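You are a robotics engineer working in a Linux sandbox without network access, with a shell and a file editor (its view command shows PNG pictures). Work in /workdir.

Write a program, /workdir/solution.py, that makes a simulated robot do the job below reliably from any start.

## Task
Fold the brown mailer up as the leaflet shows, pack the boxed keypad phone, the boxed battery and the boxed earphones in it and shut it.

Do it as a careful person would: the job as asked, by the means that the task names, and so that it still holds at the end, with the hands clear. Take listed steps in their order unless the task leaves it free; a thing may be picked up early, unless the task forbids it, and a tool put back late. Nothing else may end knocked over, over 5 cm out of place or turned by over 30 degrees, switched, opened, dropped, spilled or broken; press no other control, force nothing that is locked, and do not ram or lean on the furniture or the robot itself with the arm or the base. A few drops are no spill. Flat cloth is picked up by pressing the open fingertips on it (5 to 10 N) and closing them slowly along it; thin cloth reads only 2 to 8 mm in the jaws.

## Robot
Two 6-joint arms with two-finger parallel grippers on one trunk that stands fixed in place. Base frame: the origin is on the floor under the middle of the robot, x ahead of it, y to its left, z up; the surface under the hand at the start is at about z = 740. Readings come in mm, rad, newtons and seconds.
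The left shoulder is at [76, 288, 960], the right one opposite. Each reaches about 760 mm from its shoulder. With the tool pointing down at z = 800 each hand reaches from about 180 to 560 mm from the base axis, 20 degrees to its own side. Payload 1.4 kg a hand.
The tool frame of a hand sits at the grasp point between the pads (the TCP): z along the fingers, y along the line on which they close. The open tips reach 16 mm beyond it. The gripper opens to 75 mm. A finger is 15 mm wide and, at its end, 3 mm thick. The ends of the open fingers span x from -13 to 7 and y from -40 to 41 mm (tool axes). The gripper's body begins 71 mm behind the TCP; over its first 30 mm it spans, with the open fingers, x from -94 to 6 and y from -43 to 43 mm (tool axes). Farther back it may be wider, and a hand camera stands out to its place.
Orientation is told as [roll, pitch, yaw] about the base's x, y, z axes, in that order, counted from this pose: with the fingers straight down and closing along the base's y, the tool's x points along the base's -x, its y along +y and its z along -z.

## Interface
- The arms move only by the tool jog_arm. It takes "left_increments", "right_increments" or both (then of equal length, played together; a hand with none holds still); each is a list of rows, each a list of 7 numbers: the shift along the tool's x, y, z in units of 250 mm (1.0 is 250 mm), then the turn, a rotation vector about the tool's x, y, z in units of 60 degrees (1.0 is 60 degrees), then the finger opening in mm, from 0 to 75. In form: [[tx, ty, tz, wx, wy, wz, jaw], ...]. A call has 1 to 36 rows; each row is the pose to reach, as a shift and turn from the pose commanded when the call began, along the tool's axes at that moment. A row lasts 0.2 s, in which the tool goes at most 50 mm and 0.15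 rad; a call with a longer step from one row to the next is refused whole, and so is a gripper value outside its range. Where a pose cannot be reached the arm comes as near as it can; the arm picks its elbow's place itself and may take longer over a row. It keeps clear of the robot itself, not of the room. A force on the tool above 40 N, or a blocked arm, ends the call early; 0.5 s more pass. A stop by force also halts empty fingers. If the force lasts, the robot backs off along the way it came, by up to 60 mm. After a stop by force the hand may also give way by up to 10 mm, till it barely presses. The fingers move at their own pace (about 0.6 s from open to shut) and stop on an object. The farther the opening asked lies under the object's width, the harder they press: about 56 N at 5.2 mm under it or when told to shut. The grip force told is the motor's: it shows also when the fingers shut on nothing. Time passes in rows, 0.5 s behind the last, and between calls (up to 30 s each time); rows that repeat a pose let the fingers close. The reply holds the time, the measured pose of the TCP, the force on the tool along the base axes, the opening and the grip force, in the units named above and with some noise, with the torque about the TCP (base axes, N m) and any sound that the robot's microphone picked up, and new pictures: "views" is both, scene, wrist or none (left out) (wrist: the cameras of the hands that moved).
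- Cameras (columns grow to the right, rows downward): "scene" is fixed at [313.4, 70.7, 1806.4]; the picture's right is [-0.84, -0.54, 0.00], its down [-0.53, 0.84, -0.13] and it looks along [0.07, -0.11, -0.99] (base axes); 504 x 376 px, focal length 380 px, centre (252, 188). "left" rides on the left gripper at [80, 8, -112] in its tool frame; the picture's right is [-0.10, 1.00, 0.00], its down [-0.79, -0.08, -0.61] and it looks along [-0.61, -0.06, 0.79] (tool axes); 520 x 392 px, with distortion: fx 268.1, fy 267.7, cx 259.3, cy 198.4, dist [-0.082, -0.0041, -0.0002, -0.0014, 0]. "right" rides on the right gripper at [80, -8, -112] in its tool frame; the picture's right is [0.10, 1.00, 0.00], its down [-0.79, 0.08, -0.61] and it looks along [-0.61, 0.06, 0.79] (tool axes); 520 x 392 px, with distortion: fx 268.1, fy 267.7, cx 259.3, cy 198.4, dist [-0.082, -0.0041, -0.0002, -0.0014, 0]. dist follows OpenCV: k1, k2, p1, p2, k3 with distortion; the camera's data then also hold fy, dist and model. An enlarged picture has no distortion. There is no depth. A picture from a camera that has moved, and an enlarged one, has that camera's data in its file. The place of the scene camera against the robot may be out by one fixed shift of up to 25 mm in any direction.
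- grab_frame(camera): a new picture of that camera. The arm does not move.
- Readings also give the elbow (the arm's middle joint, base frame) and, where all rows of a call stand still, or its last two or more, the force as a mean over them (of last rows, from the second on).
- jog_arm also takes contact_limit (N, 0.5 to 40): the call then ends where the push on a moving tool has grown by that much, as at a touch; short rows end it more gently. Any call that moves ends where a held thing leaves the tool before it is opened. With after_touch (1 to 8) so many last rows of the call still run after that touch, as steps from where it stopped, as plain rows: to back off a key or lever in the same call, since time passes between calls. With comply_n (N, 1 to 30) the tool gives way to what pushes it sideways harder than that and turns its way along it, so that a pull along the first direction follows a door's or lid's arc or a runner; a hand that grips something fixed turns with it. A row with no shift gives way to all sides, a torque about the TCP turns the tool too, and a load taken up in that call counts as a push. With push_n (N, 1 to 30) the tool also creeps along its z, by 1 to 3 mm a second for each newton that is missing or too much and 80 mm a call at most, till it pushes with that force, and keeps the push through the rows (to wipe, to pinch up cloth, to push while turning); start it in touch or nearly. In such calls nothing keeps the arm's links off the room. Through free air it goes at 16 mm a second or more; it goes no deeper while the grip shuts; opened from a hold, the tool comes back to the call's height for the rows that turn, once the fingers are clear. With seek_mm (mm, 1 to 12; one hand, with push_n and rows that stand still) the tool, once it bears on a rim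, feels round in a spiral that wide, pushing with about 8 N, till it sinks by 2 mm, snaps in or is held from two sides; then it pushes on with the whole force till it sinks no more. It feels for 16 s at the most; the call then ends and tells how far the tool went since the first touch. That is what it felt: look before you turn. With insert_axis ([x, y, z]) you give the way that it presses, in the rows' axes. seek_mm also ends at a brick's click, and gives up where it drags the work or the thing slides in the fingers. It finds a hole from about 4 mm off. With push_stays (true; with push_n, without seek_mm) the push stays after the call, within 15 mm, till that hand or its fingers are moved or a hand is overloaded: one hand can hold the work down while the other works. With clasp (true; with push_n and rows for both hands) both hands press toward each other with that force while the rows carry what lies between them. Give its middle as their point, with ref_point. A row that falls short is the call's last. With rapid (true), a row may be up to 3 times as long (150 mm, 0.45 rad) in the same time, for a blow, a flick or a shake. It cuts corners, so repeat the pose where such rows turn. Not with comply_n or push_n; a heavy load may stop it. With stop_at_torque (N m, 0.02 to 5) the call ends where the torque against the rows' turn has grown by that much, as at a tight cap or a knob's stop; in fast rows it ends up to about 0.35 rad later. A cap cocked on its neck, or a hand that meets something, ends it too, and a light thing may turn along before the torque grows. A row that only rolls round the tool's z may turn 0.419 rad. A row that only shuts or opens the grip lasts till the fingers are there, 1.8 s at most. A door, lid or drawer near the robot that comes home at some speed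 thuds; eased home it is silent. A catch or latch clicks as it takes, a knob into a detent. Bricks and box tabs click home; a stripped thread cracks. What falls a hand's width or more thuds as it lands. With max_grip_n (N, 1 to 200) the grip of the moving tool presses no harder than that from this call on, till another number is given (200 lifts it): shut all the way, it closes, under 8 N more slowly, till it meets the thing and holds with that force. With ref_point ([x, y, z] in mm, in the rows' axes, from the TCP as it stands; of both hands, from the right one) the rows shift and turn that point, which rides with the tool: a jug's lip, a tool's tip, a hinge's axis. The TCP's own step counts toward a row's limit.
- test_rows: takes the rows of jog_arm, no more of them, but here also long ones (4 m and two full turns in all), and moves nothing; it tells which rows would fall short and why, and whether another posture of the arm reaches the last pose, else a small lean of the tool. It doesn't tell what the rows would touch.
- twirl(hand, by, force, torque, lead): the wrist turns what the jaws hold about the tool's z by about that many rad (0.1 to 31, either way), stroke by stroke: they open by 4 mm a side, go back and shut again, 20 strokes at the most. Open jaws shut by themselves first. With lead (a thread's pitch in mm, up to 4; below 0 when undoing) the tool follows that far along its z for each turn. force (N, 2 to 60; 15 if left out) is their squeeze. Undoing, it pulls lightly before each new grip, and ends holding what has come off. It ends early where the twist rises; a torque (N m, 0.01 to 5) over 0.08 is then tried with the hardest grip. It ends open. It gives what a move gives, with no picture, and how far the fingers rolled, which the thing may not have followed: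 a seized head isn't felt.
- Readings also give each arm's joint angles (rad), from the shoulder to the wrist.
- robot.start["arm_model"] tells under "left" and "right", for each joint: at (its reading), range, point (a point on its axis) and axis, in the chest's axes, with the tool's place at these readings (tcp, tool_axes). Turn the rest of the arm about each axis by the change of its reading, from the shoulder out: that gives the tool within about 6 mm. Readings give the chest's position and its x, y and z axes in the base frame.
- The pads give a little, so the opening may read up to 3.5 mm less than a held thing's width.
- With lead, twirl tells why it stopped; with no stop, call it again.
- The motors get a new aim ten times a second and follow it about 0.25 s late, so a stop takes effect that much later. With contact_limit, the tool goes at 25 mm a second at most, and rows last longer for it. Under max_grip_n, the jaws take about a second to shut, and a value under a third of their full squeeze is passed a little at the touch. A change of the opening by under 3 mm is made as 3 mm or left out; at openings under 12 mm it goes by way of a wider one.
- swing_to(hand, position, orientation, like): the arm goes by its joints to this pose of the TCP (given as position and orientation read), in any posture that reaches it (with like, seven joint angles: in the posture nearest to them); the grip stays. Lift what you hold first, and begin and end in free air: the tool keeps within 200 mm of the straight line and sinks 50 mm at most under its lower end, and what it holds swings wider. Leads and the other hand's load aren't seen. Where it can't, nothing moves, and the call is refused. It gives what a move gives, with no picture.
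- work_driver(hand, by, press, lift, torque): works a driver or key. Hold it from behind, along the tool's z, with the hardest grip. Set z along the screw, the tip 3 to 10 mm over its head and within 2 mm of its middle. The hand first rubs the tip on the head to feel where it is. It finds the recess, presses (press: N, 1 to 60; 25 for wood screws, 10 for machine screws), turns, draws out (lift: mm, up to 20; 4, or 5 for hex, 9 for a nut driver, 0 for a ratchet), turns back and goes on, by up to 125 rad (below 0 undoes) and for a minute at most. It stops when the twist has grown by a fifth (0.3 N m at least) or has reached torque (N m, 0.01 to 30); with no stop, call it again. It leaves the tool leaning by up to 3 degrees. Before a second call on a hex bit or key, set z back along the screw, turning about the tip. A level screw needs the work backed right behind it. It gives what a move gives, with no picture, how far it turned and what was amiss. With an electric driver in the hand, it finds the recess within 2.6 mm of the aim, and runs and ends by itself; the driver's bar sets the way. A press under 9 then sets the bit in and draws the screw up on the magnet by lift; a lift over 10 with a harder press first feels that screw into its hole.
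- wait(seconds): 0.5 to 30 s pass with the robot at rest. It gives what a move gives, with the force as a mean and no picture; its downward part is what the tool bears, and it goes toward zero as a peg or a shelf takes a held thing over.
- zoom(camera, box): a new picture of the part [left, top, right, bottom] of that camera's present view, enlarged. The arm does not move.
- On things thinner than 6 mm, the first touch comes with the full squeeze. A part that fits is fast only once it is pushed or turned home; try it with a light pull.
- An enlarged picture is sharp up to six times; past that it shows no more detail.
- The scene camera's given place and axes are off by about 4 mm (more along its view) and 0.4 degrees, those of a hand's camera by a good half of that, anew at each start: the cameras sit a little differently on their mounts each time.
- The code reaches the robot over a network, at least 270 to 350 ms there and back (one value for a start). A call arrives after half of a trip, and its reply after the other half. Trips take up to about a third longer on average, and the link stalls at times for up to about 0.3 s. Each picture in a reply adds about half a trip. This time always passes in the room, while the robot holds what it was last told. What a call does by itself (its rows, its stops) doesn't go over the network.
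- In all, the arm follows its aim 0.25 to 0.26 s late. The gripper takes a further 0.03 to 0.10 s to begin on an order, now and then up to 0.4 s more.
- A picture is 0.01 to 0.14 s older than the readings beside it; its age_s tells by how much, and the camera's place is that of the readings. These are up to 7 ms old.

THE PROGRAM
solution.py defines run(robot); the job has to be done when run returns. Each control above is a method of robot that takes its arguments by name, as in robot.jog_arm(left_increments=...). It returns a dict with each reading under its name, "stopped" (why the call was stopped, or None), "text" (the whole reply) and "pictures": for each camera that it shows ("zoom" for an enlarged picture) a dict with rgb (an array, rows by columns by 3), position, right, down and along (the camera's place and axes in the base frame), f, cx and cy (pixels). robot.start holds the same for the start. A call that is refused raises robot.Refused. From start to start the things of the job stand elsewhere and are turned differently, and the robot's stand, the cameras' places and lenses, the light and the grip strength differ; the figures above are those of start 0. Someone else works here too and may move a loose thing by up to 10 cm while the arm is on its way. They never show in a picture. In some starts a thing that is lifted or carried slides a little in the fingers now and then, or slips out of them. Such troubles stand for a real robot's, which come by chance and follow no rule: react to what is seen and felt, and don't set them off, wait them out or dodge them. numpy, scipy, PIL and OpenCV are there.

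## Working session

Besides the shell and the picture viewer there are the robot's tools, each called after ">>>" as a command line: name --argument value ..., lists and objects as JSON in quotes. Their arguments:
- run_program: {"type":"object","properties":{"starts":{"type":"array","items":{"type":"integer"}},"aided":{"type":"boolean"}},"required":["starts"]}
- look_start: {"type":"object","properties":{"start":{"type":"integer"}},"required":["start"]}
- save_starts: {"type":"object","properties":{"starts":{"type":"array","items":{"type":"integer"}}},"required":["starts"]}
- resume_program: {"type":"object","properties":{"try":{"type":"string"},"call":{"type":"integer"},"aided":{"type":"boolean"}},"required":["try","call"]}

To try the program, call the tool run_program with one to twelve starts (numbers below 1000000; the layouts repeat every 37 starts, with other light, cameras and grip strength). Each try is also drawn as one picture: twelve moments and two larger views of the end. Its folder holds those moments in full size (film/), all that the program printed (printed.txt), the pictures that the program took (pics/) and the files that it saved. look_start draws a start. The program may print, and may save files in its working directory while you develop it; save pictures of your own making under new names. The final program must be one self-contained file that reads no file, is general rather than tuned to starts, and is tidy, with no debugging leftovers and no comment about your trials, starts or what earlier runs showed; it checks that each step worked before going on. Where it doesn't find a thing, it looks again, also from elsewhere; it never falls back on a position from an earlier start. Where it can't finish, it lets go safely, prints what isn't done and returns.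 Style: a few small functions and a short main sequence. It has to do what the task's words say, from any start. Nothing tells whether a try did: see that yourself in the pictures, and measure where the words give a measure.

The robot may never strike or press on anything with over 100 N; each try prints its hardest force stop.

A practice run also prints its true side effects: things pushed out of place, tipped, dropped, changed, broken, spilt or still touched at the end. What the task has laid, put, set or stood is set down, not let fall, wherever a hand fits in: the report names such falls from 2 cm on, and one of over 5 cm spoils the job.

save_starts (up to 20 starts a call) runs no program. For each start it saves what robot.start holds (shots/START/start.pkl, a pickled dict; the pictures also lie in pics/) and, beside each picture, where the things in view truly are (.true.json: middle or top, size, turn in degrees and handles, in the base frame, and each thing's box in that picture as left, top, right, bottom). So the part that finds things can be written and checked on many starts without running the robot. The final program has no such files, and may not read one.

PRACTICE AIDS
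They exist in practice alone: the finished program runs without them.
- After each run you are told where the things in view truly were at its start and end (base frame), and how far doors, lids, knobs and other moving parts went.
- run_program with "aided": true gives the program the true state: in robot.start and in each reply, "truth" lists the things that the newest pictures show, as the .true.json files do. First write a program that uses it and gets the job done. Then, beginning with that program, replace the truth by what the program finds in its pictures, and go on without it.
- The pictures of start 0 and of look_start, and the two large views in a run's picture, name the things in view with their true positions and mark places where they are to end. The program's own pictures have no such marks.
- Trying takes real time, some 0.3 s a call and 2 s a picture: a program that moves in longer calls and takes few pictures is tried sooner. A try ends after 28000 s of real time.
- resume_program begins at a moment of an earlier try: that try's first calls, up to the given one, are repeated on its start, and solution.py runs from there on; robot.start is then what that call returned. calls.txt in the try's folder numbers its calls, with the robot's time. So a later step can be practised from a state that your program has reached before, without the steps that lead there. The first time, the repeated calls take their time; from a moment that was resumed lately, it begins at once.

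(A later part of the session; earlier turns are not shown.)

```bash
cd /workdir; ls; ls src dev runs; cat src/a_kin.py; cat src/b_arm.py
```

```text
dev
pics
runs
shots
solution.py
src
start0
dev:
a.png
an1.py
an2.py
an3.py
an4.py
an5.py
armfit.py
armfit2.py
b.png
cal26.pkl
e1.py
e10.py
e2.py
e3.py
e4.py
e5.py
e6.py
e6b.py
e7.py
e8.py
e9.py
fit0.py
geo.py
kin.py
lib0.py
lib1.py
lib2.py
mont.py
rect.py
sc0.png
sc1.png
sc2.png
t_kin.py
tops.py
tops2.py

runs:
003_start21
004_start21
005_start26
006_start26
007_start26
008_start26
009_start26
010_start26
011_start26
012_start26
013_start26
014_start26
015_start26
016_start26

src:
a_kin.py
b_arm.py
"""Fold a flat mailer into a box, pack three boxed goods in it and shut it."""
from dataclasses import dataclass, replace

import cv2
import numpy as np
from scipy.ndimage import map_coordinates
from scipy.spatial.transform import Rotation

TABLE = 740.0
LEFT, RIGHT = 1, -1
NAME = {LEFT: "left", RIGHT: "right"}
UP = np.array([0.0, 0.0, 1.0])


class Failed(Exception):
    """A step did not work and cannot be put right."""


def unit(v):
    return np.asarray(v, float) / np.linalg.norm(v)


def rot(vector):
    return Rotation.from_rotvec(vector).as_matrix()


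def rotvec(matrix):
    return Rotation.from_matrix(matrix).as_rotvec()


def yaw(degrees):
    return rot(UP * np.radians(degrees))


def sincos(degrees):
    return np.sin(np.radians(degrees)), np.cos(np.radians(degrees))


def axes(aim, lens):
    """Tool axes: fingers along `aim`, the hand's camera on the side of `lens`."""
    z = unit(aim)
    y = unit(np.cross(z, lens))
    return np.c_[np.cross(y, z), y, z]


# ---------------------------------------------------------------- arm kinematics

LOW = np.array([-2.583, -1.536, 0.035, -1.536, 0.035, -2.059])
HIGH = np.array([3.019, 2.059, 3.054, 1.536, 3.107, 2.059])
STIFFNESS = np.array([80, 80, 80, 10, 10, 10]) * 1e3        # N mm per rad


def forward(side, q):
    """Tool place, tool axes, and a point on and the direction of each joint's axis."""
    points = np.array([[60, 300, 919], [80, 300, 960], [80, 300, 1224], [20, 300, 1469],
                       [20, 300, 1543], [20, 300, 1543], [64, 133.7, 1543]]) * [1, side, 1]
    hinges = np.array([[0, 0, -side], [0, 1, 0], [0, 1, 0], [0, 1, 0], [-side, 0, 0], [0, 1, 0.0]])
    R, p = np.eye(3), np.zeros(3)
    for i, turn in enumerate(rot(hinges * q[:, None])):
        place = R @ points[i] + p
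        hinges[i] = R @ hinges[i]
        R = R @ turn
        p, points[i] = place - R @ points[i], place
    return R @ points[6] + p, R @ [[1, 0, 0], [0, 0, -side], [0, side, 0]], points[:6], hinges


def inverse(side, p, R):
    """Joint angles for a tool pose, and how far (rad) they stay from the arm's limits."""
    wrist = p - R @ [44, 0, 166.3] - [60, 300 * side, 960]
    bearing = np.arctan2(wrist[1], wrist[0])
    x, _, z = (rot(-bearing * UP) @ R).T
    pitch = (np.arctan2(z[0], z[2]) + 0.5) % (2 * np.pi) - 0.5
    q5 = np.arccos(np.clip(-side * z[1], -1, 1))
    x = rot([side * q5, 0, 0]) @ rot([0, -pitch, 0]) @ x
    out = np.hypot(*wrist[:2]) - 20 - 74 * np.sin(pitch)
    rise = wrist[2] - 74 * np.cos(pitch)
    stretch = (out ** 2 + rise ** 2 - 264 ** 2 - 252.24 ** 2) / (2 * 264 * 252.24)
    bend = np.arccos(np.clip(stretch, -1, 1))
    q2 = np.arctan2(out, rise) - np.arctan2(252.24 * np.sin(bend), 264 + 252.24 * np.cos(bend))
    q3 = bend + np.arctan2(60, 245)
    q = np.array([-side * bearing, q2, q3, pitch - q2 - q3, q5, np.arctan2(-x[2], x[0])])
    return q, min(*(q - LOW), *(HIGH - q), 2 * (0.97 - stretch))


# ---------------------------------------------------------------- moving the arms

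TIP = (1.0, 0.0, 16.0)                                       # between the fingertips, tool axes


@dataclass
class Aim:
    """The tool's point `tip` is at `point` and presses there with `force`."""
    point: np.ndarray
    R: np.ndarray
    jaw: float
    tip: tuple = TIP
    force: np.ndarray = (0.0, 0.0, 0.0)

    def place(self, tip):
        return self.point + self.R @ np.subtract(tip, self.tip)

    def toward(self, other, share):
        start = self.place(other.tip)
        return replace(other, point=start + share * (other.point - start),
                       R=rot(share * rotvec(other.R @ self.R.T)) @ self.R,
                       force=self.force + share * np.subtract(other.force, self.force))


class Arm:
    """One arm. `error` holds its joints' offsets (6), a shift (3) and its camera's seat (6)."""

    def __init__(self, side, reply):
        self.side, self.name, self.error = side, NAME[side], np.zeros(15)
        self.aim = None
        self.read(reply, True)

    def read(self, reply, halted=False):
        R = Rotation.from_euler("xyz", reply[self.name + "_orientation"]).as_matrix() * [-1, 1, -1]
        pose = np.array(reply[self.name + "_position"], float), R
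        self.q = inverse(self.side, *pose)[0]
        self.width = reply[self.name + "_grip_width"]
        if halted:
            self.command = pose
            p, R = self.pose()
            self.aim = Aim(p + R @ TIP, R, self.aim.jaw if self.aim else 75)

    def pose(self):
        p, R, _, _ = forward(self.side, self.q + self.error[:6])
        return p + self.error[6:9], R

    def tip(self):
        p, R = self.pose()
        return p + R @ self.aim.tip

    def force(self):
        """What the tip presses with, from how far the soft joints lag their command."""
        p, R, points, hinges = forward(self.side, self.q + self.error[:6])
        weight = 1 / np.array([350, 600, 600, 80, 60, 60])
        levers = np.cross(hinges, p + R @ self.aim.tip - points)
        torque = STIFFNESS * (inverse(self.side, *self.command)[0] - self.q)
        return np.linalg.lstsq(levers * weight[:, None], torque * weight, rcond=None)[0]

    def joints_for(self, aim):
        """The joint command under which the soft arm settles at the aim."""
        q, _ = inverse(self.side, aim.place((0, 0, 0)) - self.error[6:9], aim.R)
        p, R, points, hinges = forward(self.side, q)
        q = q - self.error[:6] + np.cross(hinges, p + R @ aim.tip - points) @ aim.force / STIFFNESS
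        return np.clip(q, LOW + 0.01, HIGH - 0.01)


def gap(a, b, shift, turn):
    """How many steps of the given sizes lie between two poses."""
    return int(np.ceil(max(np.linalg.norm(a[0] - b[0]) / shift, np.linalg.norm(rotvec(a[1] @ b[1].T)) / turn, 1)))


class Arms:
    def __init__(self, robot):
        self.robot, self.reply = robot, robot.start
        self.arm = {side: Arm(side, robot.start) for side in NAME}

    def __getitem__(self, side):
        return self.arm[side]

    def rows(self, ways, step):
        """Tool poses and jaw widths, row by row; the n-th aims of both hands are reached together."""
        rows = {side: [(*self[side].command, 0)] for side in ways}
        for n in range(max(map(len, ways.values()))):
            legs = {side: (self[side].aim, way[min(n, len(way) - 1)]) for side, way in ways.items()}
            parts = max(gap((a.place(b.tip), a.R), (b.point, b.R), step, 0.125) for a, b in legs.values())
            for share in np.arange(1, parts + 1) / parts:
                ends = {side: forward(side, self[side].joints_for(a.toward(b, share)))[:2] for side, (a, b) in legs.items()}
                count = max(gap(rows[side][-1], ends[side], 48, 0.145) for side in ways)
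                for side, (p, R) in ends.items():
                    p0, R0, _ = rows[side][-1]
                    rows[side] += [(p0 + (p - p0) * k, rot(rotvec(R @ R0.T) * k) @ R0, legs[side][1].jaw)
                                   for k in np.arange(1, count + 1) / count]
            for side in ways:
                self[side].aim = legs[side][1]
        return {side: path[1:] for side, path in rows.items()}

    def move(self, ways, step=40, views="none", **options):
        """Move the hands through lists of aims, `step` mm a row. False if the move was stopped."""
        rows = self.rows(ways, step)
        count = len(rows[next(iter(rows))])
        for first in range(0, count, 36):
            for side, path in rows.items():
                (p0, R0), part = self[side].command, path[first:first + 36]
                options[NAME[side] + "_increments"] = [
                    np.r_[R0.T @ (p - p0) / 250, rotvec(R0.T @ R) / np.radians(60), jaw].tolist() for p, R, jaw in part]
                self[side].command = part[-1][:2]
            self.reply = self.robot.jog_arm(views=views if first + 36 >= count else "none", **options)
            for side in NAME:
                self[side].read(self.reply, bool(self.reply["stopped"]) and side in ways)
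            if self.reply["stopped"]:
                return False
        return True
```

```bash
cd /workdir; cat dev/lib0.py dev/lib2.py dev/e10.py; cat dev/fit0.py
```

```text
import numpy as np, pickle, json
from scipy.spatial.transform import Rotation as Rot
np.set_printoptions(precision=2,suppress=True,linewidth=200)
DOWN=np.diag([-1.,1,-1])
def rv(v): return Rot.from_rotvec(v).as_matrix()
def log(R): return Rot.from_matrix(R).as_rotvec()
def rx(d): return rv([np.radians(d),0,0])
def ry(d): return rv([0,np.radians(d),0])
def rz(d): return rv([0,0,np.radians(d)])
def from_rpy(o): return Rot.from_euler('xyz',o).as_matrix()@DOWN
def to_rpy(R): return Rot.from_matrix(R@DOWN).as_euler('xyz')
LO=np.array([-2.583,-1.536,0.035,-1.536,0.035,-2.059]);HI=np.array([3.019,2.059,3.054,1.536,3.107,2.059])
def chain(h):
    s=1 if h=='left' else -1
    P=np.array([[60,300*s,919],[80,300*s,960],[80,300*s,1224],[20,300*s,1469],[-19.5,300*s,1543],[20,264.7*s,1543.]])
    A=np.array([[0,0,-s],[0,1,0],[0,1,0],[0,1,0],[-s,0,0],[0,1,0.]])
    return P,A,np.array([64,133.7*s,1543.]),np.array([[1,0,0],[0,0,-s],[0,s,0.]])
def fk(h,q,full=False):
    P,A,t,T=chain(h); R=np.eye(3); p=np.zeros(3); Ps=[];As=[]
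    rs=Rot.from_rotvec(A*np.asarray(q)[:,None]).as_matrix()
    for i in range(6):
        Ps.append(R@P[i]+p);As.append(R@A[i]); r=rs[i]; p=p+R@(P[i]-r@P[i]); R=R@r
    if full: return R@t+p,R@T,np.array(Ps),np.array(As)
    return R@t+p,R@T
def ik(h,p,R,q=None,n=60):
    q=np.array([0.3,0.4,1.4,1.2,1.57,0.3]) if q is None else np.array(q,float)
    for _ in range(n):
        t,T,P,A=fk(h,q,True); e=np.r_[p-t,200*log(R@T.T)]
        if np.linalg.norm(e)<.02: break
        J=np.r_[np.cross(A,t-P).T,200*A.T]
        d=J.T@np.linalg.solve(J@J.T+25*np.eye(6),e); q=np.clip(q+d*min(1,.4/abs(d).max()),LO,HI)
    return q,np.linalg.norm(e)
def q6(r,h): return np.delete(r[h+'_joint angles'],2)
def meas(r,h): return np.array(r[h+'_position']),from_rpy(r[h+'_orientation'])
class Bot:
    def __init__(s,robot):
        s.r=robot; s.last=robot.start; s.cmd={h:meas(s.last,h) for h in('left','right')}; s.jaw={h:75 for h in s.cmd}; s.log=[]
    def jog(s,paths,**kw):
        n=max(len(v) for v in paths.values())
        for a in range(0,n,36):
            args={}
            for h,path in paths.items():
                path=(path+[path[-1]]*n)[a:min(n,a+36)]; p0,R0=s.cmd[h]
                args[h+'_increments']=[[*map(float,R0.T@(p-p0)/250),*map(float,log(R0.T@R)/np.radians(60)),float(j)] for p,R,j in path]
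                s.cmd[h]=path[-1][:2]; s.jaw[h]=path[-1][2]
            k=dict(kw)
            if a+36<n: k.pop('views',None)
            r=s.last=s.r.jog_arm(**args,**k)
            for key in r:
                if 'reach' in key: print(key[:5],r[key])
            if r['stopped']:
                print('STOP',r['stopped'])
                for h in paths: s.cmd[h]=meas(r,h)
                break
        s.log.append(dict(r,cmd=dict(s.cmd)))
        return r
    def line(s,h,p,R=None,jaw=None,step=30,turn=.12,start=None):
        p0,R0=start or s.cmd[h]; p=np.array(p,float); R=R0 if R is None else R; w=log(R@R0.T)
        n=max(1,int(np.ceil(max(np.linalg.norm(p-p0)/step,np.linalg.norm(w)/turn))))
        return [(p0+(p-p0)*k/n,rv(w*k/n)@R0,s.jaw[h] if jaw is None else jaw) for k in range(1,n+1)]
    def go(s,h,p,R=None,jaw=None,step=30,hold=0,**kw):
        path=s.line(h,p,R,jaw,step)
        return s.jog({h:path+[path[-1]]*hold},**kw)
    def save(s,f='log.pkl'): pickle.dump(s.log,open(f,'wb'))
KJ=np.array([80,80,80,10,10,10.])*1000
TIP=np.array([1,0,16.])
class Pose:
    """tool point tp at p, axes R, jaw, force f exerted at tp"""
    def __init__(s,p,R,jaw,tp=TIP,f=(0,0,0)): s.p=np.array(p,float);s.R=R;s.jaw=jaw;s.tp=np.array(tp,float);s.f=np.array(f,float)
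    def at(s,tp): return s.p+s.R@(tp-s.tp)
    def but(s,**k): return Pose(**{**s.__dict__,**k})
def blend(a,b,t):
    p=a.at(b.tp); return Pose(p+(b.p-p)*t,rv(log(b.R@a.R.T)*t)@a.R,b.jaw,b.tp,a.f+(b.f-a.f)*t)
class Imp(Bot):
    def __init__(s,robot,cal):
        super().__init__(robot); s.cal=cal; s.qt={}; s.goal={}
        for h in cal: s.sync(h)
    def sync(s,h):
        s.qt[h]=s.q(h)+s.cal[h][0]; p,R=s.true(h); s.goal[h]=Pose(p+R@TIP,R,s.jaw[h])
    def q(s,h): return ik(h,*meas(s.last,h),q6(s.last,h))[0]
    def true(s,h):
        t,T=fk(h,s.q(h)+s.cal[h][0]); return t+s.cal[h][1],T
    def tip(s,h,tp=None):
        p,R=s.true(h); return p+R@(s.goal[h].tp if tp is None else np.array(tp))
    def force(s,h):
        q=s.q(h); qc=ik(h,*s.cmd[h],q)[0]; t,T,P,A=fk(h,q+s.cal[h][0],True)
        w=np.array([1/350,1/600,1/600,1/80,1/60,1/60]); J=np.cross(A,t+T@s.goal[h].tp-P)
        return np.linalg.lstsq(J*w[:,None],KJ*(qc-q)*w,rcond=None)[0]
    def tocmd(s,h,g):
        p=g.at(np.zeros(3))-s.cal[h][1]; q,e=ik(h,p,g.R,s.qt[h]); s.qt[h]=q
        t,T,P,A=fk(h,q,True); q=q-s.cal[h][0]+np.cross(A,t+T@g.tp-P)@g.f/KJ
        if e>1 or (q<LO).any() or (q>HI).any(): print('UNREACH',h,g.p,round(e,1),q)
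        return fk(h,np.clip(q,LO,HI))
    def move(s,ways,step=25,hold=0,**kw):
        """ways: hand -> list of Pose; the k-th poses of both hands are reached together"""
        paths={h:[] for h in ways}; prev=dict(s.cmd)
        for k in range(max(map(len,ways.values()))):
            G={h:w[min(k,len(w)-1)] for h,w in ways.items()}
            n=max(1,*[int(np.ceil(max(np.linalg.norm(g.p-s.goal[h].at(g.tp))/step,np.linalg.norm(log(g.R@s.goal[h].R.T))/.12,np.linalg.norm(g.f-s.goal[h].f)/4))) for h,g in G.items()])
            for i in range(1,n+1):
                C={h:s.tocmd(h,blend(s.goal[h],g,i/n)) for h,g in G.items()}
                m=max(len(s.line(h,*C[h],0,48,.145,prev[h])) for h in G)
                for h in G:
                    (p0,R0),(p1,R1)=prev[h],C[h]; w=log(R1@R0.T)
                    paths[h]+=[(p0+(p1-p0)*j/m,rv(w*j/m)@R0,G[h].jaw) for j in range(1,m+1)]; prev[h]=C[h]
            s.goal.update(G)
        r=s.jog({h:p+[p[-1]]*hold for h,p in paths.items()},**kw)
        if r['stopped']:
            for h in ways: s.sync(h)
        return r
def angles(r): return {''.join(w[0] for w in t['name'].split()[2:]):t['now'] for t in r.get('truth') or [] if 'now' in t}
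def state(r):
    m=[t for t in r.get('truth') or [] if t['name']=='brown mailer']
    return ('M(%d %d %d y%d t%d) '%(*m[0]['centre'],m[0]['yaw'],m[0]['tilt']) if m else '')+' '.join(f'{k}={v}' for k,v in sorted(angles(r).items()) if abs(v)>.4)
CAL26={'left':(np.radians([.65,0,0,-4.57,1.77,-.59]),np.array([-20.66,.71,3])),'right':(np.radians([.02,.14,-.05,2.13,1.6,-.65]),np.array([5.6,2.88,-2.22]))}
def fmt(v,d=0): return '('+' '.join('%.*f'%(d,x) for x in v)+')'
def run(robot):
    b=Imp(robot,CAL26); Rb=rz(-93.9); O=np.array([440,18,740.])
    def P(p,R,jaw,tp=TIP,f=(0,0,0)): return Pose(O+Rb@p,R,jaw,tp,Rb@f)
    def rep(tag,h):
        print(tag,fmt(Rb.T@(b.tip(h)-O),1),'F',fmt(Rb.T@b.force(h),1),state(b.last)[14:])
        if b.last['stopped']: b.save(); raise SystemExit
    RR=rz(86)@ry(-30)@DOWN
    RL=rz(-3.9)@rx(-15)@DOWN; jaw=40; tp=(1,jaw/2,16)
    H=lambda f:P((70,-88,3),RR,0,(6,0,16),f)
    b.move({'right':[P((70,-88,80),RR,0),H((0,0,0)),H((0,0,-15))],'left':[P((-165,-88,80),RL,jaw,tp)]},hold=2); rep('press','right')
    def L(tag,*pts,step=8,**kw):
        b.move({'left':[P((u,-88,z),RL,jaw,tp,(fu,0,fz)) for u,z,fu,fz in pts]},step=step,**kw); rep(tag,'left')
    def arc(r,a,off=0,fr=0,ft=0): a=np.radians(a); c,s=np.cos(a),np.sin(a); return (-95-r*c-off*s,1.5+r*s-off*c,fr*c+ft*s,-fr*s+ft*c)
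    L('down',(-155,8,0,0),(-155,1,0,-1),(-155,1,0,-3))
    z0=b.tip('left')[2]-740; F=4.5
    L('in',(-152,z0,1,-2),(-150,z0,2,-2),(-149.5,z0,3,-2))
    L('in',(-149.5,z0,4,-2),(-149.5,z0,F,-1),(-149.5,z0,F,0))
    for a in (2,5,10,20,30,45): L('up',arc(54.5,a,0,F,1+a/90),step=2)
    L('back',arc(54.5,45,0,1,1),arc(64,42),arc(75,30),(-170,6,0,0))
    if angles(b.last)['lfe']<8: return
    RL=rz(-3.9)@rx(-30)@DOWN; jaw=0; tp=(1,0,16)
    L('close',(-170,6,0,0),(-170,6,0,0),(-150,6,0,0),(-135,7,0,0))
    for k,a in enumerate((60,90,90,120,150,180,180)):
        L('fold%d'%a,*[arc(38,x,4,0,x/90) for x in np.arange(max(20,a/2-15),a+1,15)],arc(38,a,4,0,a/90+(k==5)*2+(k==6)*8),hold=1,views='both' if a==150 else 'none')
        if k==2: print(state(robot.wait(seconds=15)))
        L('off',*[arc(38,x,4) for x in np.arange(a,a/2-30,-15)],step=12)
    robot.grab_frame(camera='scene')
    b.save()
import sys; sys.path.insert(0,'dev')
from kin import *
import cv2,pickle,json
from scipy.optimize import least_squares
half=[(0,293),(64,293),(73,290.5),(79.5,284),(82.2,275),(82.2,236.7),(88,236.7),(88.5,228.5),(140.7,211),(140.7,172.3),(133,158),(122.7,144.5),(106.3,130.4),(95,124.8),(89.3,123),(96,119.5),(122.7,118),(149.5,104),(149.5,64),(149.5,60.5),(161,60.5),(161,56.5),(229,53.6),(229,-53.6),(161,-56.5),(161,-60.5),(149.5,-60.5),(149.5,-104),(122.7,-119.5),(96,-121.5),(11,-122),(8,-114),(0,-111)]
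OUT=np.array(half+[(-u,v) for u,v in half[-2:0:-1]],float)
def samples(step=4):
    P=[];N=[]
    for a,b in zip(OUT,np.roll(OUT,-1,0)):
        L=np.linalg.norm(b-a)
        if L<12: continue
        for t in np.arange(3,L-2,step):
            d=(b-a)/L;P.append(a+d*t);N.append([-d[1],d[0]])
    return np.array(P),np.array(N)
def proj(c,R,p,X):
    Y=(X-p)@R; x=Y[:,0]/Y[:,2];y=Y[:,1]/Y[:,2]
    if 'dist' in c:
        k1,k2,p1,p2,_=c['dist'];r=x*x+y*y;g=1+k1*r+k2*r*r
        x,y=x*g+2*p1*x*y+p2*(r+2*x*x),y*g+p1*(r+2*y*y)+2*p2*x*y
    return np.c_[x*c['f']+c['cx']-.5,y*c.get('fy',c['f'])+c['cy']-.5]
def brown(rgb):
    f=cv2.GaussianBlur(rgb.astype('f4'),(0,0),.7)+3
    return (f[...,0]-f[...,2])/(f[...,0]+f[...,2])
from scipy.ndimage import map_coordinates
def fitcam(c,pose,show=None):
    R0=np.c_[c['right'],c['down'],c['along']];p0=np.array(c['position'])
    P,N=samples();Rb=rz(pose[2]);W=lambda Q:np.c_[Q,0*Q[:,0]+742]@Rb.T+[pose[0],pose[1],0]
    X=W(P);Xn=W(P+N);B=brown(c['rgb']);x=np.zeros(6)
    cam=lambda x:(R0@rv(x[3:]/200),p0+x[:3])
    # coarse
    Xi=W(P-3*N);Xo=W(P+3*N);best=-1e9
    Bs=np.clip((B-0.0)*8,-1,1)
    for a in np.arange(-24,25,2):
      for b in np.arange(-24,25,2):
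        for g in (-12,-6,0,6,12):
            y=np.array([0,0,0,a,b,g]);ui=proj(c,*cam(y),Xi);uo=proj(c,*cam(y),Xo)
            s=(map_coordinates(Bs,ui.T[::-1],order=0)-map_coordinates(Bs,uo.T[::-1],order=0)).sum()
            if s>best:best=s;x=y*1.
    for w in (10,8,6,4,3,3):
        u=proj(c,*cam(x),X);n=proj(c,*cam(x),Xn)-u
        t=proj(c,*cam(x),W(P+N[:,::-1]*[1,-1]))-u;t/=np.linalg.norm(t,axis=1)[:,None];n-=t*(n*t).sum(1)[:,None];n/=np.linalg.norm(n,axis=1)[:,None]
        s=np.arange(-w-1,w+1.01,.25);S=u[:,None]+s[None,:,None]*n[:,None]
        pr=map_coordinates(B,[S[...,1],S[...,0]],order=1,cval=np.nan);g=pr[:,:-8]-pr[:,8:]
        g=np.nan_to_num(g);k=g.argmax(1);i=np.arange(len(k));ok=(g.max(1)>.12)&(pr[i,k+8]<0.0)&(k>0)&(k<g.shape[1]-1)
        tg=S[i,k+4][ok]
        f=lambda x:np.r_[((proj(c,*cam(x),X[ok])-tg)*n[ok]).sum(1),x/60]
        x=least_squares(f,x,loss='cauchy',f_scale=.5).x
    if show is not None:
        im=np.ascontiguousarray(c['rgb'][...,::-1]);cv2.polylines(im,[(proj(c,*cam(x),W(OUT))*16).astype('i4')],True,(0,255,0),1,16,4);cv2.polylines(im,[(proj(c,R0,p0,W(OUT))*16).astype('i4')],True,(0,0,255),1,16,4);show.append(im)
    return cam(x),ok.sum(),np.median(abs(f(x)))
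if __name__=='__main__':
  show=[]
  for k in range(14):
    s=pickle.load(open(f'shots/{k}/start.pkl','rb'))
    m=[t for t in json.load(open(f'shots/{k}/pics/000_scene.true.json'))['things'] if t['name']=='brown mailer'][0]
    for h in('left','right'):
        c=s['pictures'][h];(R,p),n,e=fitcam(c,m['centre'][:2]+[m['yaw']],show)
        R0=np.c_[c['right'],c['down'],c['along']];dR=R@R0.T;t=np.array(s[h+'_position'])
        q=q6(s,h);Ra=rz(np.degrees(q[0])*(-1 if h=='left' else 1))
        print(k,h,n,round(e,2),'cam',Ra.T@(p-c['position']),'tcp',Ra.T@(p+dR@(t-c['position'])-t),'rot',Ra.T@np.degrees(log(dR)))
  from mont import mont
  mont(show[:12],'dev/a.png',4)
```

View /workdir/start0/pics/000_scene.png

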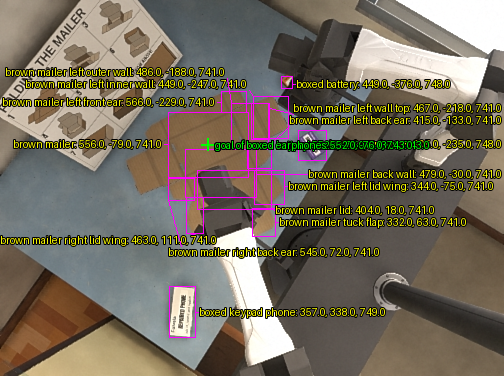

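```bash
cd /workdir; ls runs/016_start26 runs/016_start26/*/; cat shots/26/pics/000_scene.true.json | head -c 3500; cat dev/armfit.py; cat dev/mont.py
```

```text
runs/016_start26:
calls.txt
film
film.png
log.pkl
pics
printed.txt
solution.py

runs/016_start26/film/:
00_0s.png
01_5s.png
02_12s.png
03_25s.png
04_30s.png
05_37s.png
06_56s.png
07_61s.png
08_68s.png
09_82s.png
10_85s.png
11_85s.png

runs/016_start26/pics/:
000_left.json
000_left.png
000_right.json
000_right.png
000_scene.json
000_scene.png
030_left.json
030_left.png
030_scene.json
030_scene.png
038_scene.json
038_scene.png
{"time_s": 0.0, "things": [{"name": "brown mailer", "centre": [440.0, 18.0, 741.0], "size": [196.0, 118.0, 3.0], "yaw": -94.0, "tilt": 0, "foot_top_z": [740.0, 743.0], "box": [246, 145, 291, 208]}, {"name": "boxed keypad phone", "centre": [380.0, 378.0, 749.0], "size": [124.0, 54.0, 19.0], "yaw": -12.0, "tilt": 0, "foot_top_z": [740.0, 759.0], "box": [227, 264, 270, 303]}, {"name": "brown mailer inside", "top": [444.0, 18.0, 743.0], "size": [152.0, 91.0], "yaw": -94.0}, {"name": "boxed battery", "centre": [430.0, -277.0, 748.0], "size": [68.0, 44.0, 16.0], "yaw": -48.0, "tilt": 0, "foot_top_z": [740.0, 756.0], "box": [299, 96, 315, 117]}, {"name": "boxed earphones", "centre": [615.0, -252.0, 748.0], "size": [72.0, 46.0, 17.0], "yaw": -84.0, "tilt": 0, "foot_top_z": [740.0, 757.0], "box": [250, 84, 268, 106]}, {"name": "brown mailer left front ear", "centre": [359.0, 145.0, 741.0], "handles": [[365.0, 165.0, 741.0]], "moves": "turns", "axis": [1.0, -0.07, 0.0], "pivot": [356.0, 119.0, 741.0], "now": -0.0, "shut_open": [90.0, 0.0], "box": [272, 208, 295, 228]}, {"name": "brown mailer front wall", "centre": [350.0, 24.0, 741.0], "moves": "turns", "axis": [0.07, 1.0, 0.0], "pivot": [382.0, 22.0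, 741.0], "now": 0.0, "shut_open": [90.0, 0.0], "box": [278, 192, 299, 215]}, {"name": "brown mailer right front ear", "centre": [343.0, -97.0, 741.0], "handles": [[346.0, -118.0, 741.0]], "moves": "turns", "axis": [-1.0, 0.07, 0.0], "pivot": [343.0, -70.0, 741.0], "now": -0.0, "shut_open": [90.0, 0.0]}, {"name": "brown mailer left outer wall", "centre": [449.0, 148.0, 741.0], "moves": "turns", "axis": [1.0, -0.07, 0.0], "pivot": [447.0, 116.0, 741.0], "now": -0.0, "shut_open": [90.0, 0.0], "box": [237, 193, 278, 225]}, {"name": "brown mailer left wall top", "centre": [451.0, 183.0, 741.0], "moves": "turns", "axis": [1.0, -0.07, 0.0], "pivot": [451.0, 179.0, 741.0], "now": 0.0, "shut_open": [90.0, 0.0], "box": [237, 209, 269, 226]}, {"name": "brown mailer right wall top", "centre": [429.0, -146.0, 741.0], "moves": "turns", "axis": [-1.0, 0.07, 0.0], "pivot": [430.0, -143.0, 741.0], "now": 0.0, "shut_open": [90.0, 0.0]}, {"name": "brown mailer left inner wall", "centre": [454.0, 217.0, 741.0], "handles": [[455.0, 240.0, 741.0]], "moves": "turns", "axis": [1.0, -0.07, 0.0], "pivot": [452.0, 186.0, 741.0], "now": 0.0, "shut_open": [90.0, 0.0], "box": [229, 211, 268, 242]}, {"name": "brown mailer right outer wall", "centre": [432.0, -111.0, 741.0], "moves": "turns", "axis": [-1.0, 0.07, 0.0], "pivot": [434.0, -80.0, 741.0], "now": -0.0, "shut_open": [90.0, 0.0], "box": [272, 131, 288, 150]}, {"name": "brown mailer right inner wall", "centre": [427.0, -180.0, 741.0], "handles": [[426.0, -204.0, 741.0]], "moves": "turns", "axis": [-1.0, 0.07, 0.0], "pivot": [429.0, -150.0, 741.0], "now": 0.0, "shut_open": [90.0, 0.0], "box": [281, 117, 316, 141]}, {"name": "brown mailer left back ear", "centre": [537.0, 133.0, 741.0], "handles": [[535.0, 154.0, 741.0]], "moves": "turns", "axis":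 [1.0, -0.07, 0.0], "pivot": [538.0, 107.0, 741.0], "now": 0.0, "shut_open": [90.0, 0.0], "box": [227, 184, 246, 205]}, {"name": "brown mailer back wall", "centre": [531.0, 12.0, 741.0], "moves": "turns", "axis": [-0.07, -1.0, 0.0], "pivot": [499.0, 14.0, 741.0], "now": -0.0, "shut_open": [90.0, 0.0], "box": [230, 139, 271, 192]}]}import sys,re; sys.path.insert(0,'dev')
from lib0 import *
from scipy.optimize import least_squares
def links(h,q):
    P,A,t,T=chain(h); R=np.eye(3); p=np.zeros(3); out=[]
    rs=Rot.from_rotvec(A*np.asarray(q)[:,None]).as_matrix()
    for i in range(6):
        p=p+R@(P[i]-rs[i]@P[i]); R=R@rs[i]; out.append((R,R@P[i]+p))
    out.append((R@T,R@t+p)); return out
# link, a, b, radius (left arm zero pose, from the link's joint); link 6 = tool
CAPS=[(1,(0,0,0),(0,0,264),36),(2,(0,-20,0),(0,20,0),38),(2,(-58,0,40),(-60,0,230),32),(3,(0,-15,0),(0,15,0),34),(3,(-50,0,20),(-50,0,74),28),(3,(-65,0,74),(-20,0,74),30),
 (5,(0,50,0),(0,-35,0),31),(6,(-80,-32,-72),(-80,32,-72),16),(6,(-44,-32,-72),(-44,32,-72),16),(6,(-7,-32,-72),(-7,32,-72),16),(6,(-80,0,-95),(-80,0,-85),18),(6,(0,0,-121),(78,0,-121),8),(6,(80,0,-121),(80,0,-120),15),
 (7,(0,1,12),(-3,10,-55),5),(7,(-5,2,10),(-50,12,-42),6),(7,(-85,12,-56),(-3,12,-56),12)]
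def caps(h,q,jaw,C=CAPS):
    L=links(h,q); s=1 if h=='left' else -1; A=[];B=[];r=[];idx=[]
    for k,(l,a,b,rad) in enumerate(C):
        for sg in ((1,-1) if l==7 else (s if l<6 else 1,)):
            R,p=L[min(l,6)]; f=lambda v:R@(np.array([v[0],sg*(v[1]+(jaw/2 if l==7 else 0)),v[2]]))+p
            A.append(f(a));B.append(f(b));r.append(rad);idx.append(k)
    return np.array(A),np.array(B),np.array(r),idx
def segdist(A,B,C,D):
    u=(B-A)[:,None];v=(D-C)[None];w=A[:,None]-C[None]
    a=(u*u).sum(-1);b=(u*v).sum(-1);c=(v*v).sum(-1);d=(u*w).sum(-1);e=(v*w).sum(-1)
    s=np.clip((b*e-c*d)/(a*c-b*b+1e-6),0,1);t=np.clip((b*s+e)/c,0,1);s=np.clip((b*t-d)/a,0,1)
    return np.linalg.norm(w+s[...,None]*u-t[...,None]*v,axis=-1)
def gap(ql,qr,jl,jr,C=CAPS):
    A,B,r,i=caps('left',ql,jl,C);E,F,s,j=caps('right',qr,jr,C);d=segdist(A,B,E,F)-r[:,None]-s[None]
    k=np.unravel_index(d.argmin(),d.shape);return d.min(),i[k[0]],j[k[1]]
if __name__=='__main__':
    P=pickle.load(open('runs/011_start26/probe.pkl','rb'));pos=[];neg=[]
    for p,t in P:
        m=re.findall(r'row (\d+): the arm would meet the (\w+)',t)
        k=min([int(a) for a,b in m],default=36)
        qs={h:ik(h,p[h][0][k-1],p[h][1],p[h][2])[0] for h in p}
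        g=gap(qs['left'],qs['right'],p['left'][3],p['right'][3])
        if m and m[0][1]=='robot': print('robot',t[:5],k,qs[t.split()[0]].round(2),p[t.split()[0]][0][k-1].round())
        elif m and k>1: pos.append((round(g[0]),g[1],g[2]))
        elif not m: neg.append((round(g[0]),g[1],g[2]))
    print(sorted(pos));print(sorted(neg)[:25])
import cv2, numpy as np, sys
def mont(files, out, cols=3, scale=1.0, labels=None):
    ims=[cv2.imread(f) if isinstance(f,str) else f for f in files]
    ims=[cv2.resize(i,None,fx=scale,fy=scale,interpolation=cv2.INTER_CUBIC if scale>1 else cv2.INTER_AREA) for i in ims]
    h=max(i.shape[0] for i in ims); w=max(i.shape[1] for i in ims)
    rows=(len(ims)+cols-1)//cols
    M=np.zeros((rows*h,cols*w,3),np.uint8)
    for k,i in enumerate(ims):
        r,c=divmod(k,cols); M[r*h:r*h+i.shape[0],c*w:c*w+i.shape[1]]=i
        if labels: cv2.putText(M,str(labels[k]),(c*w+4,r*h+16),0,0.55,(0,255,255),2)
    cv2.imwrite(out,M)
```

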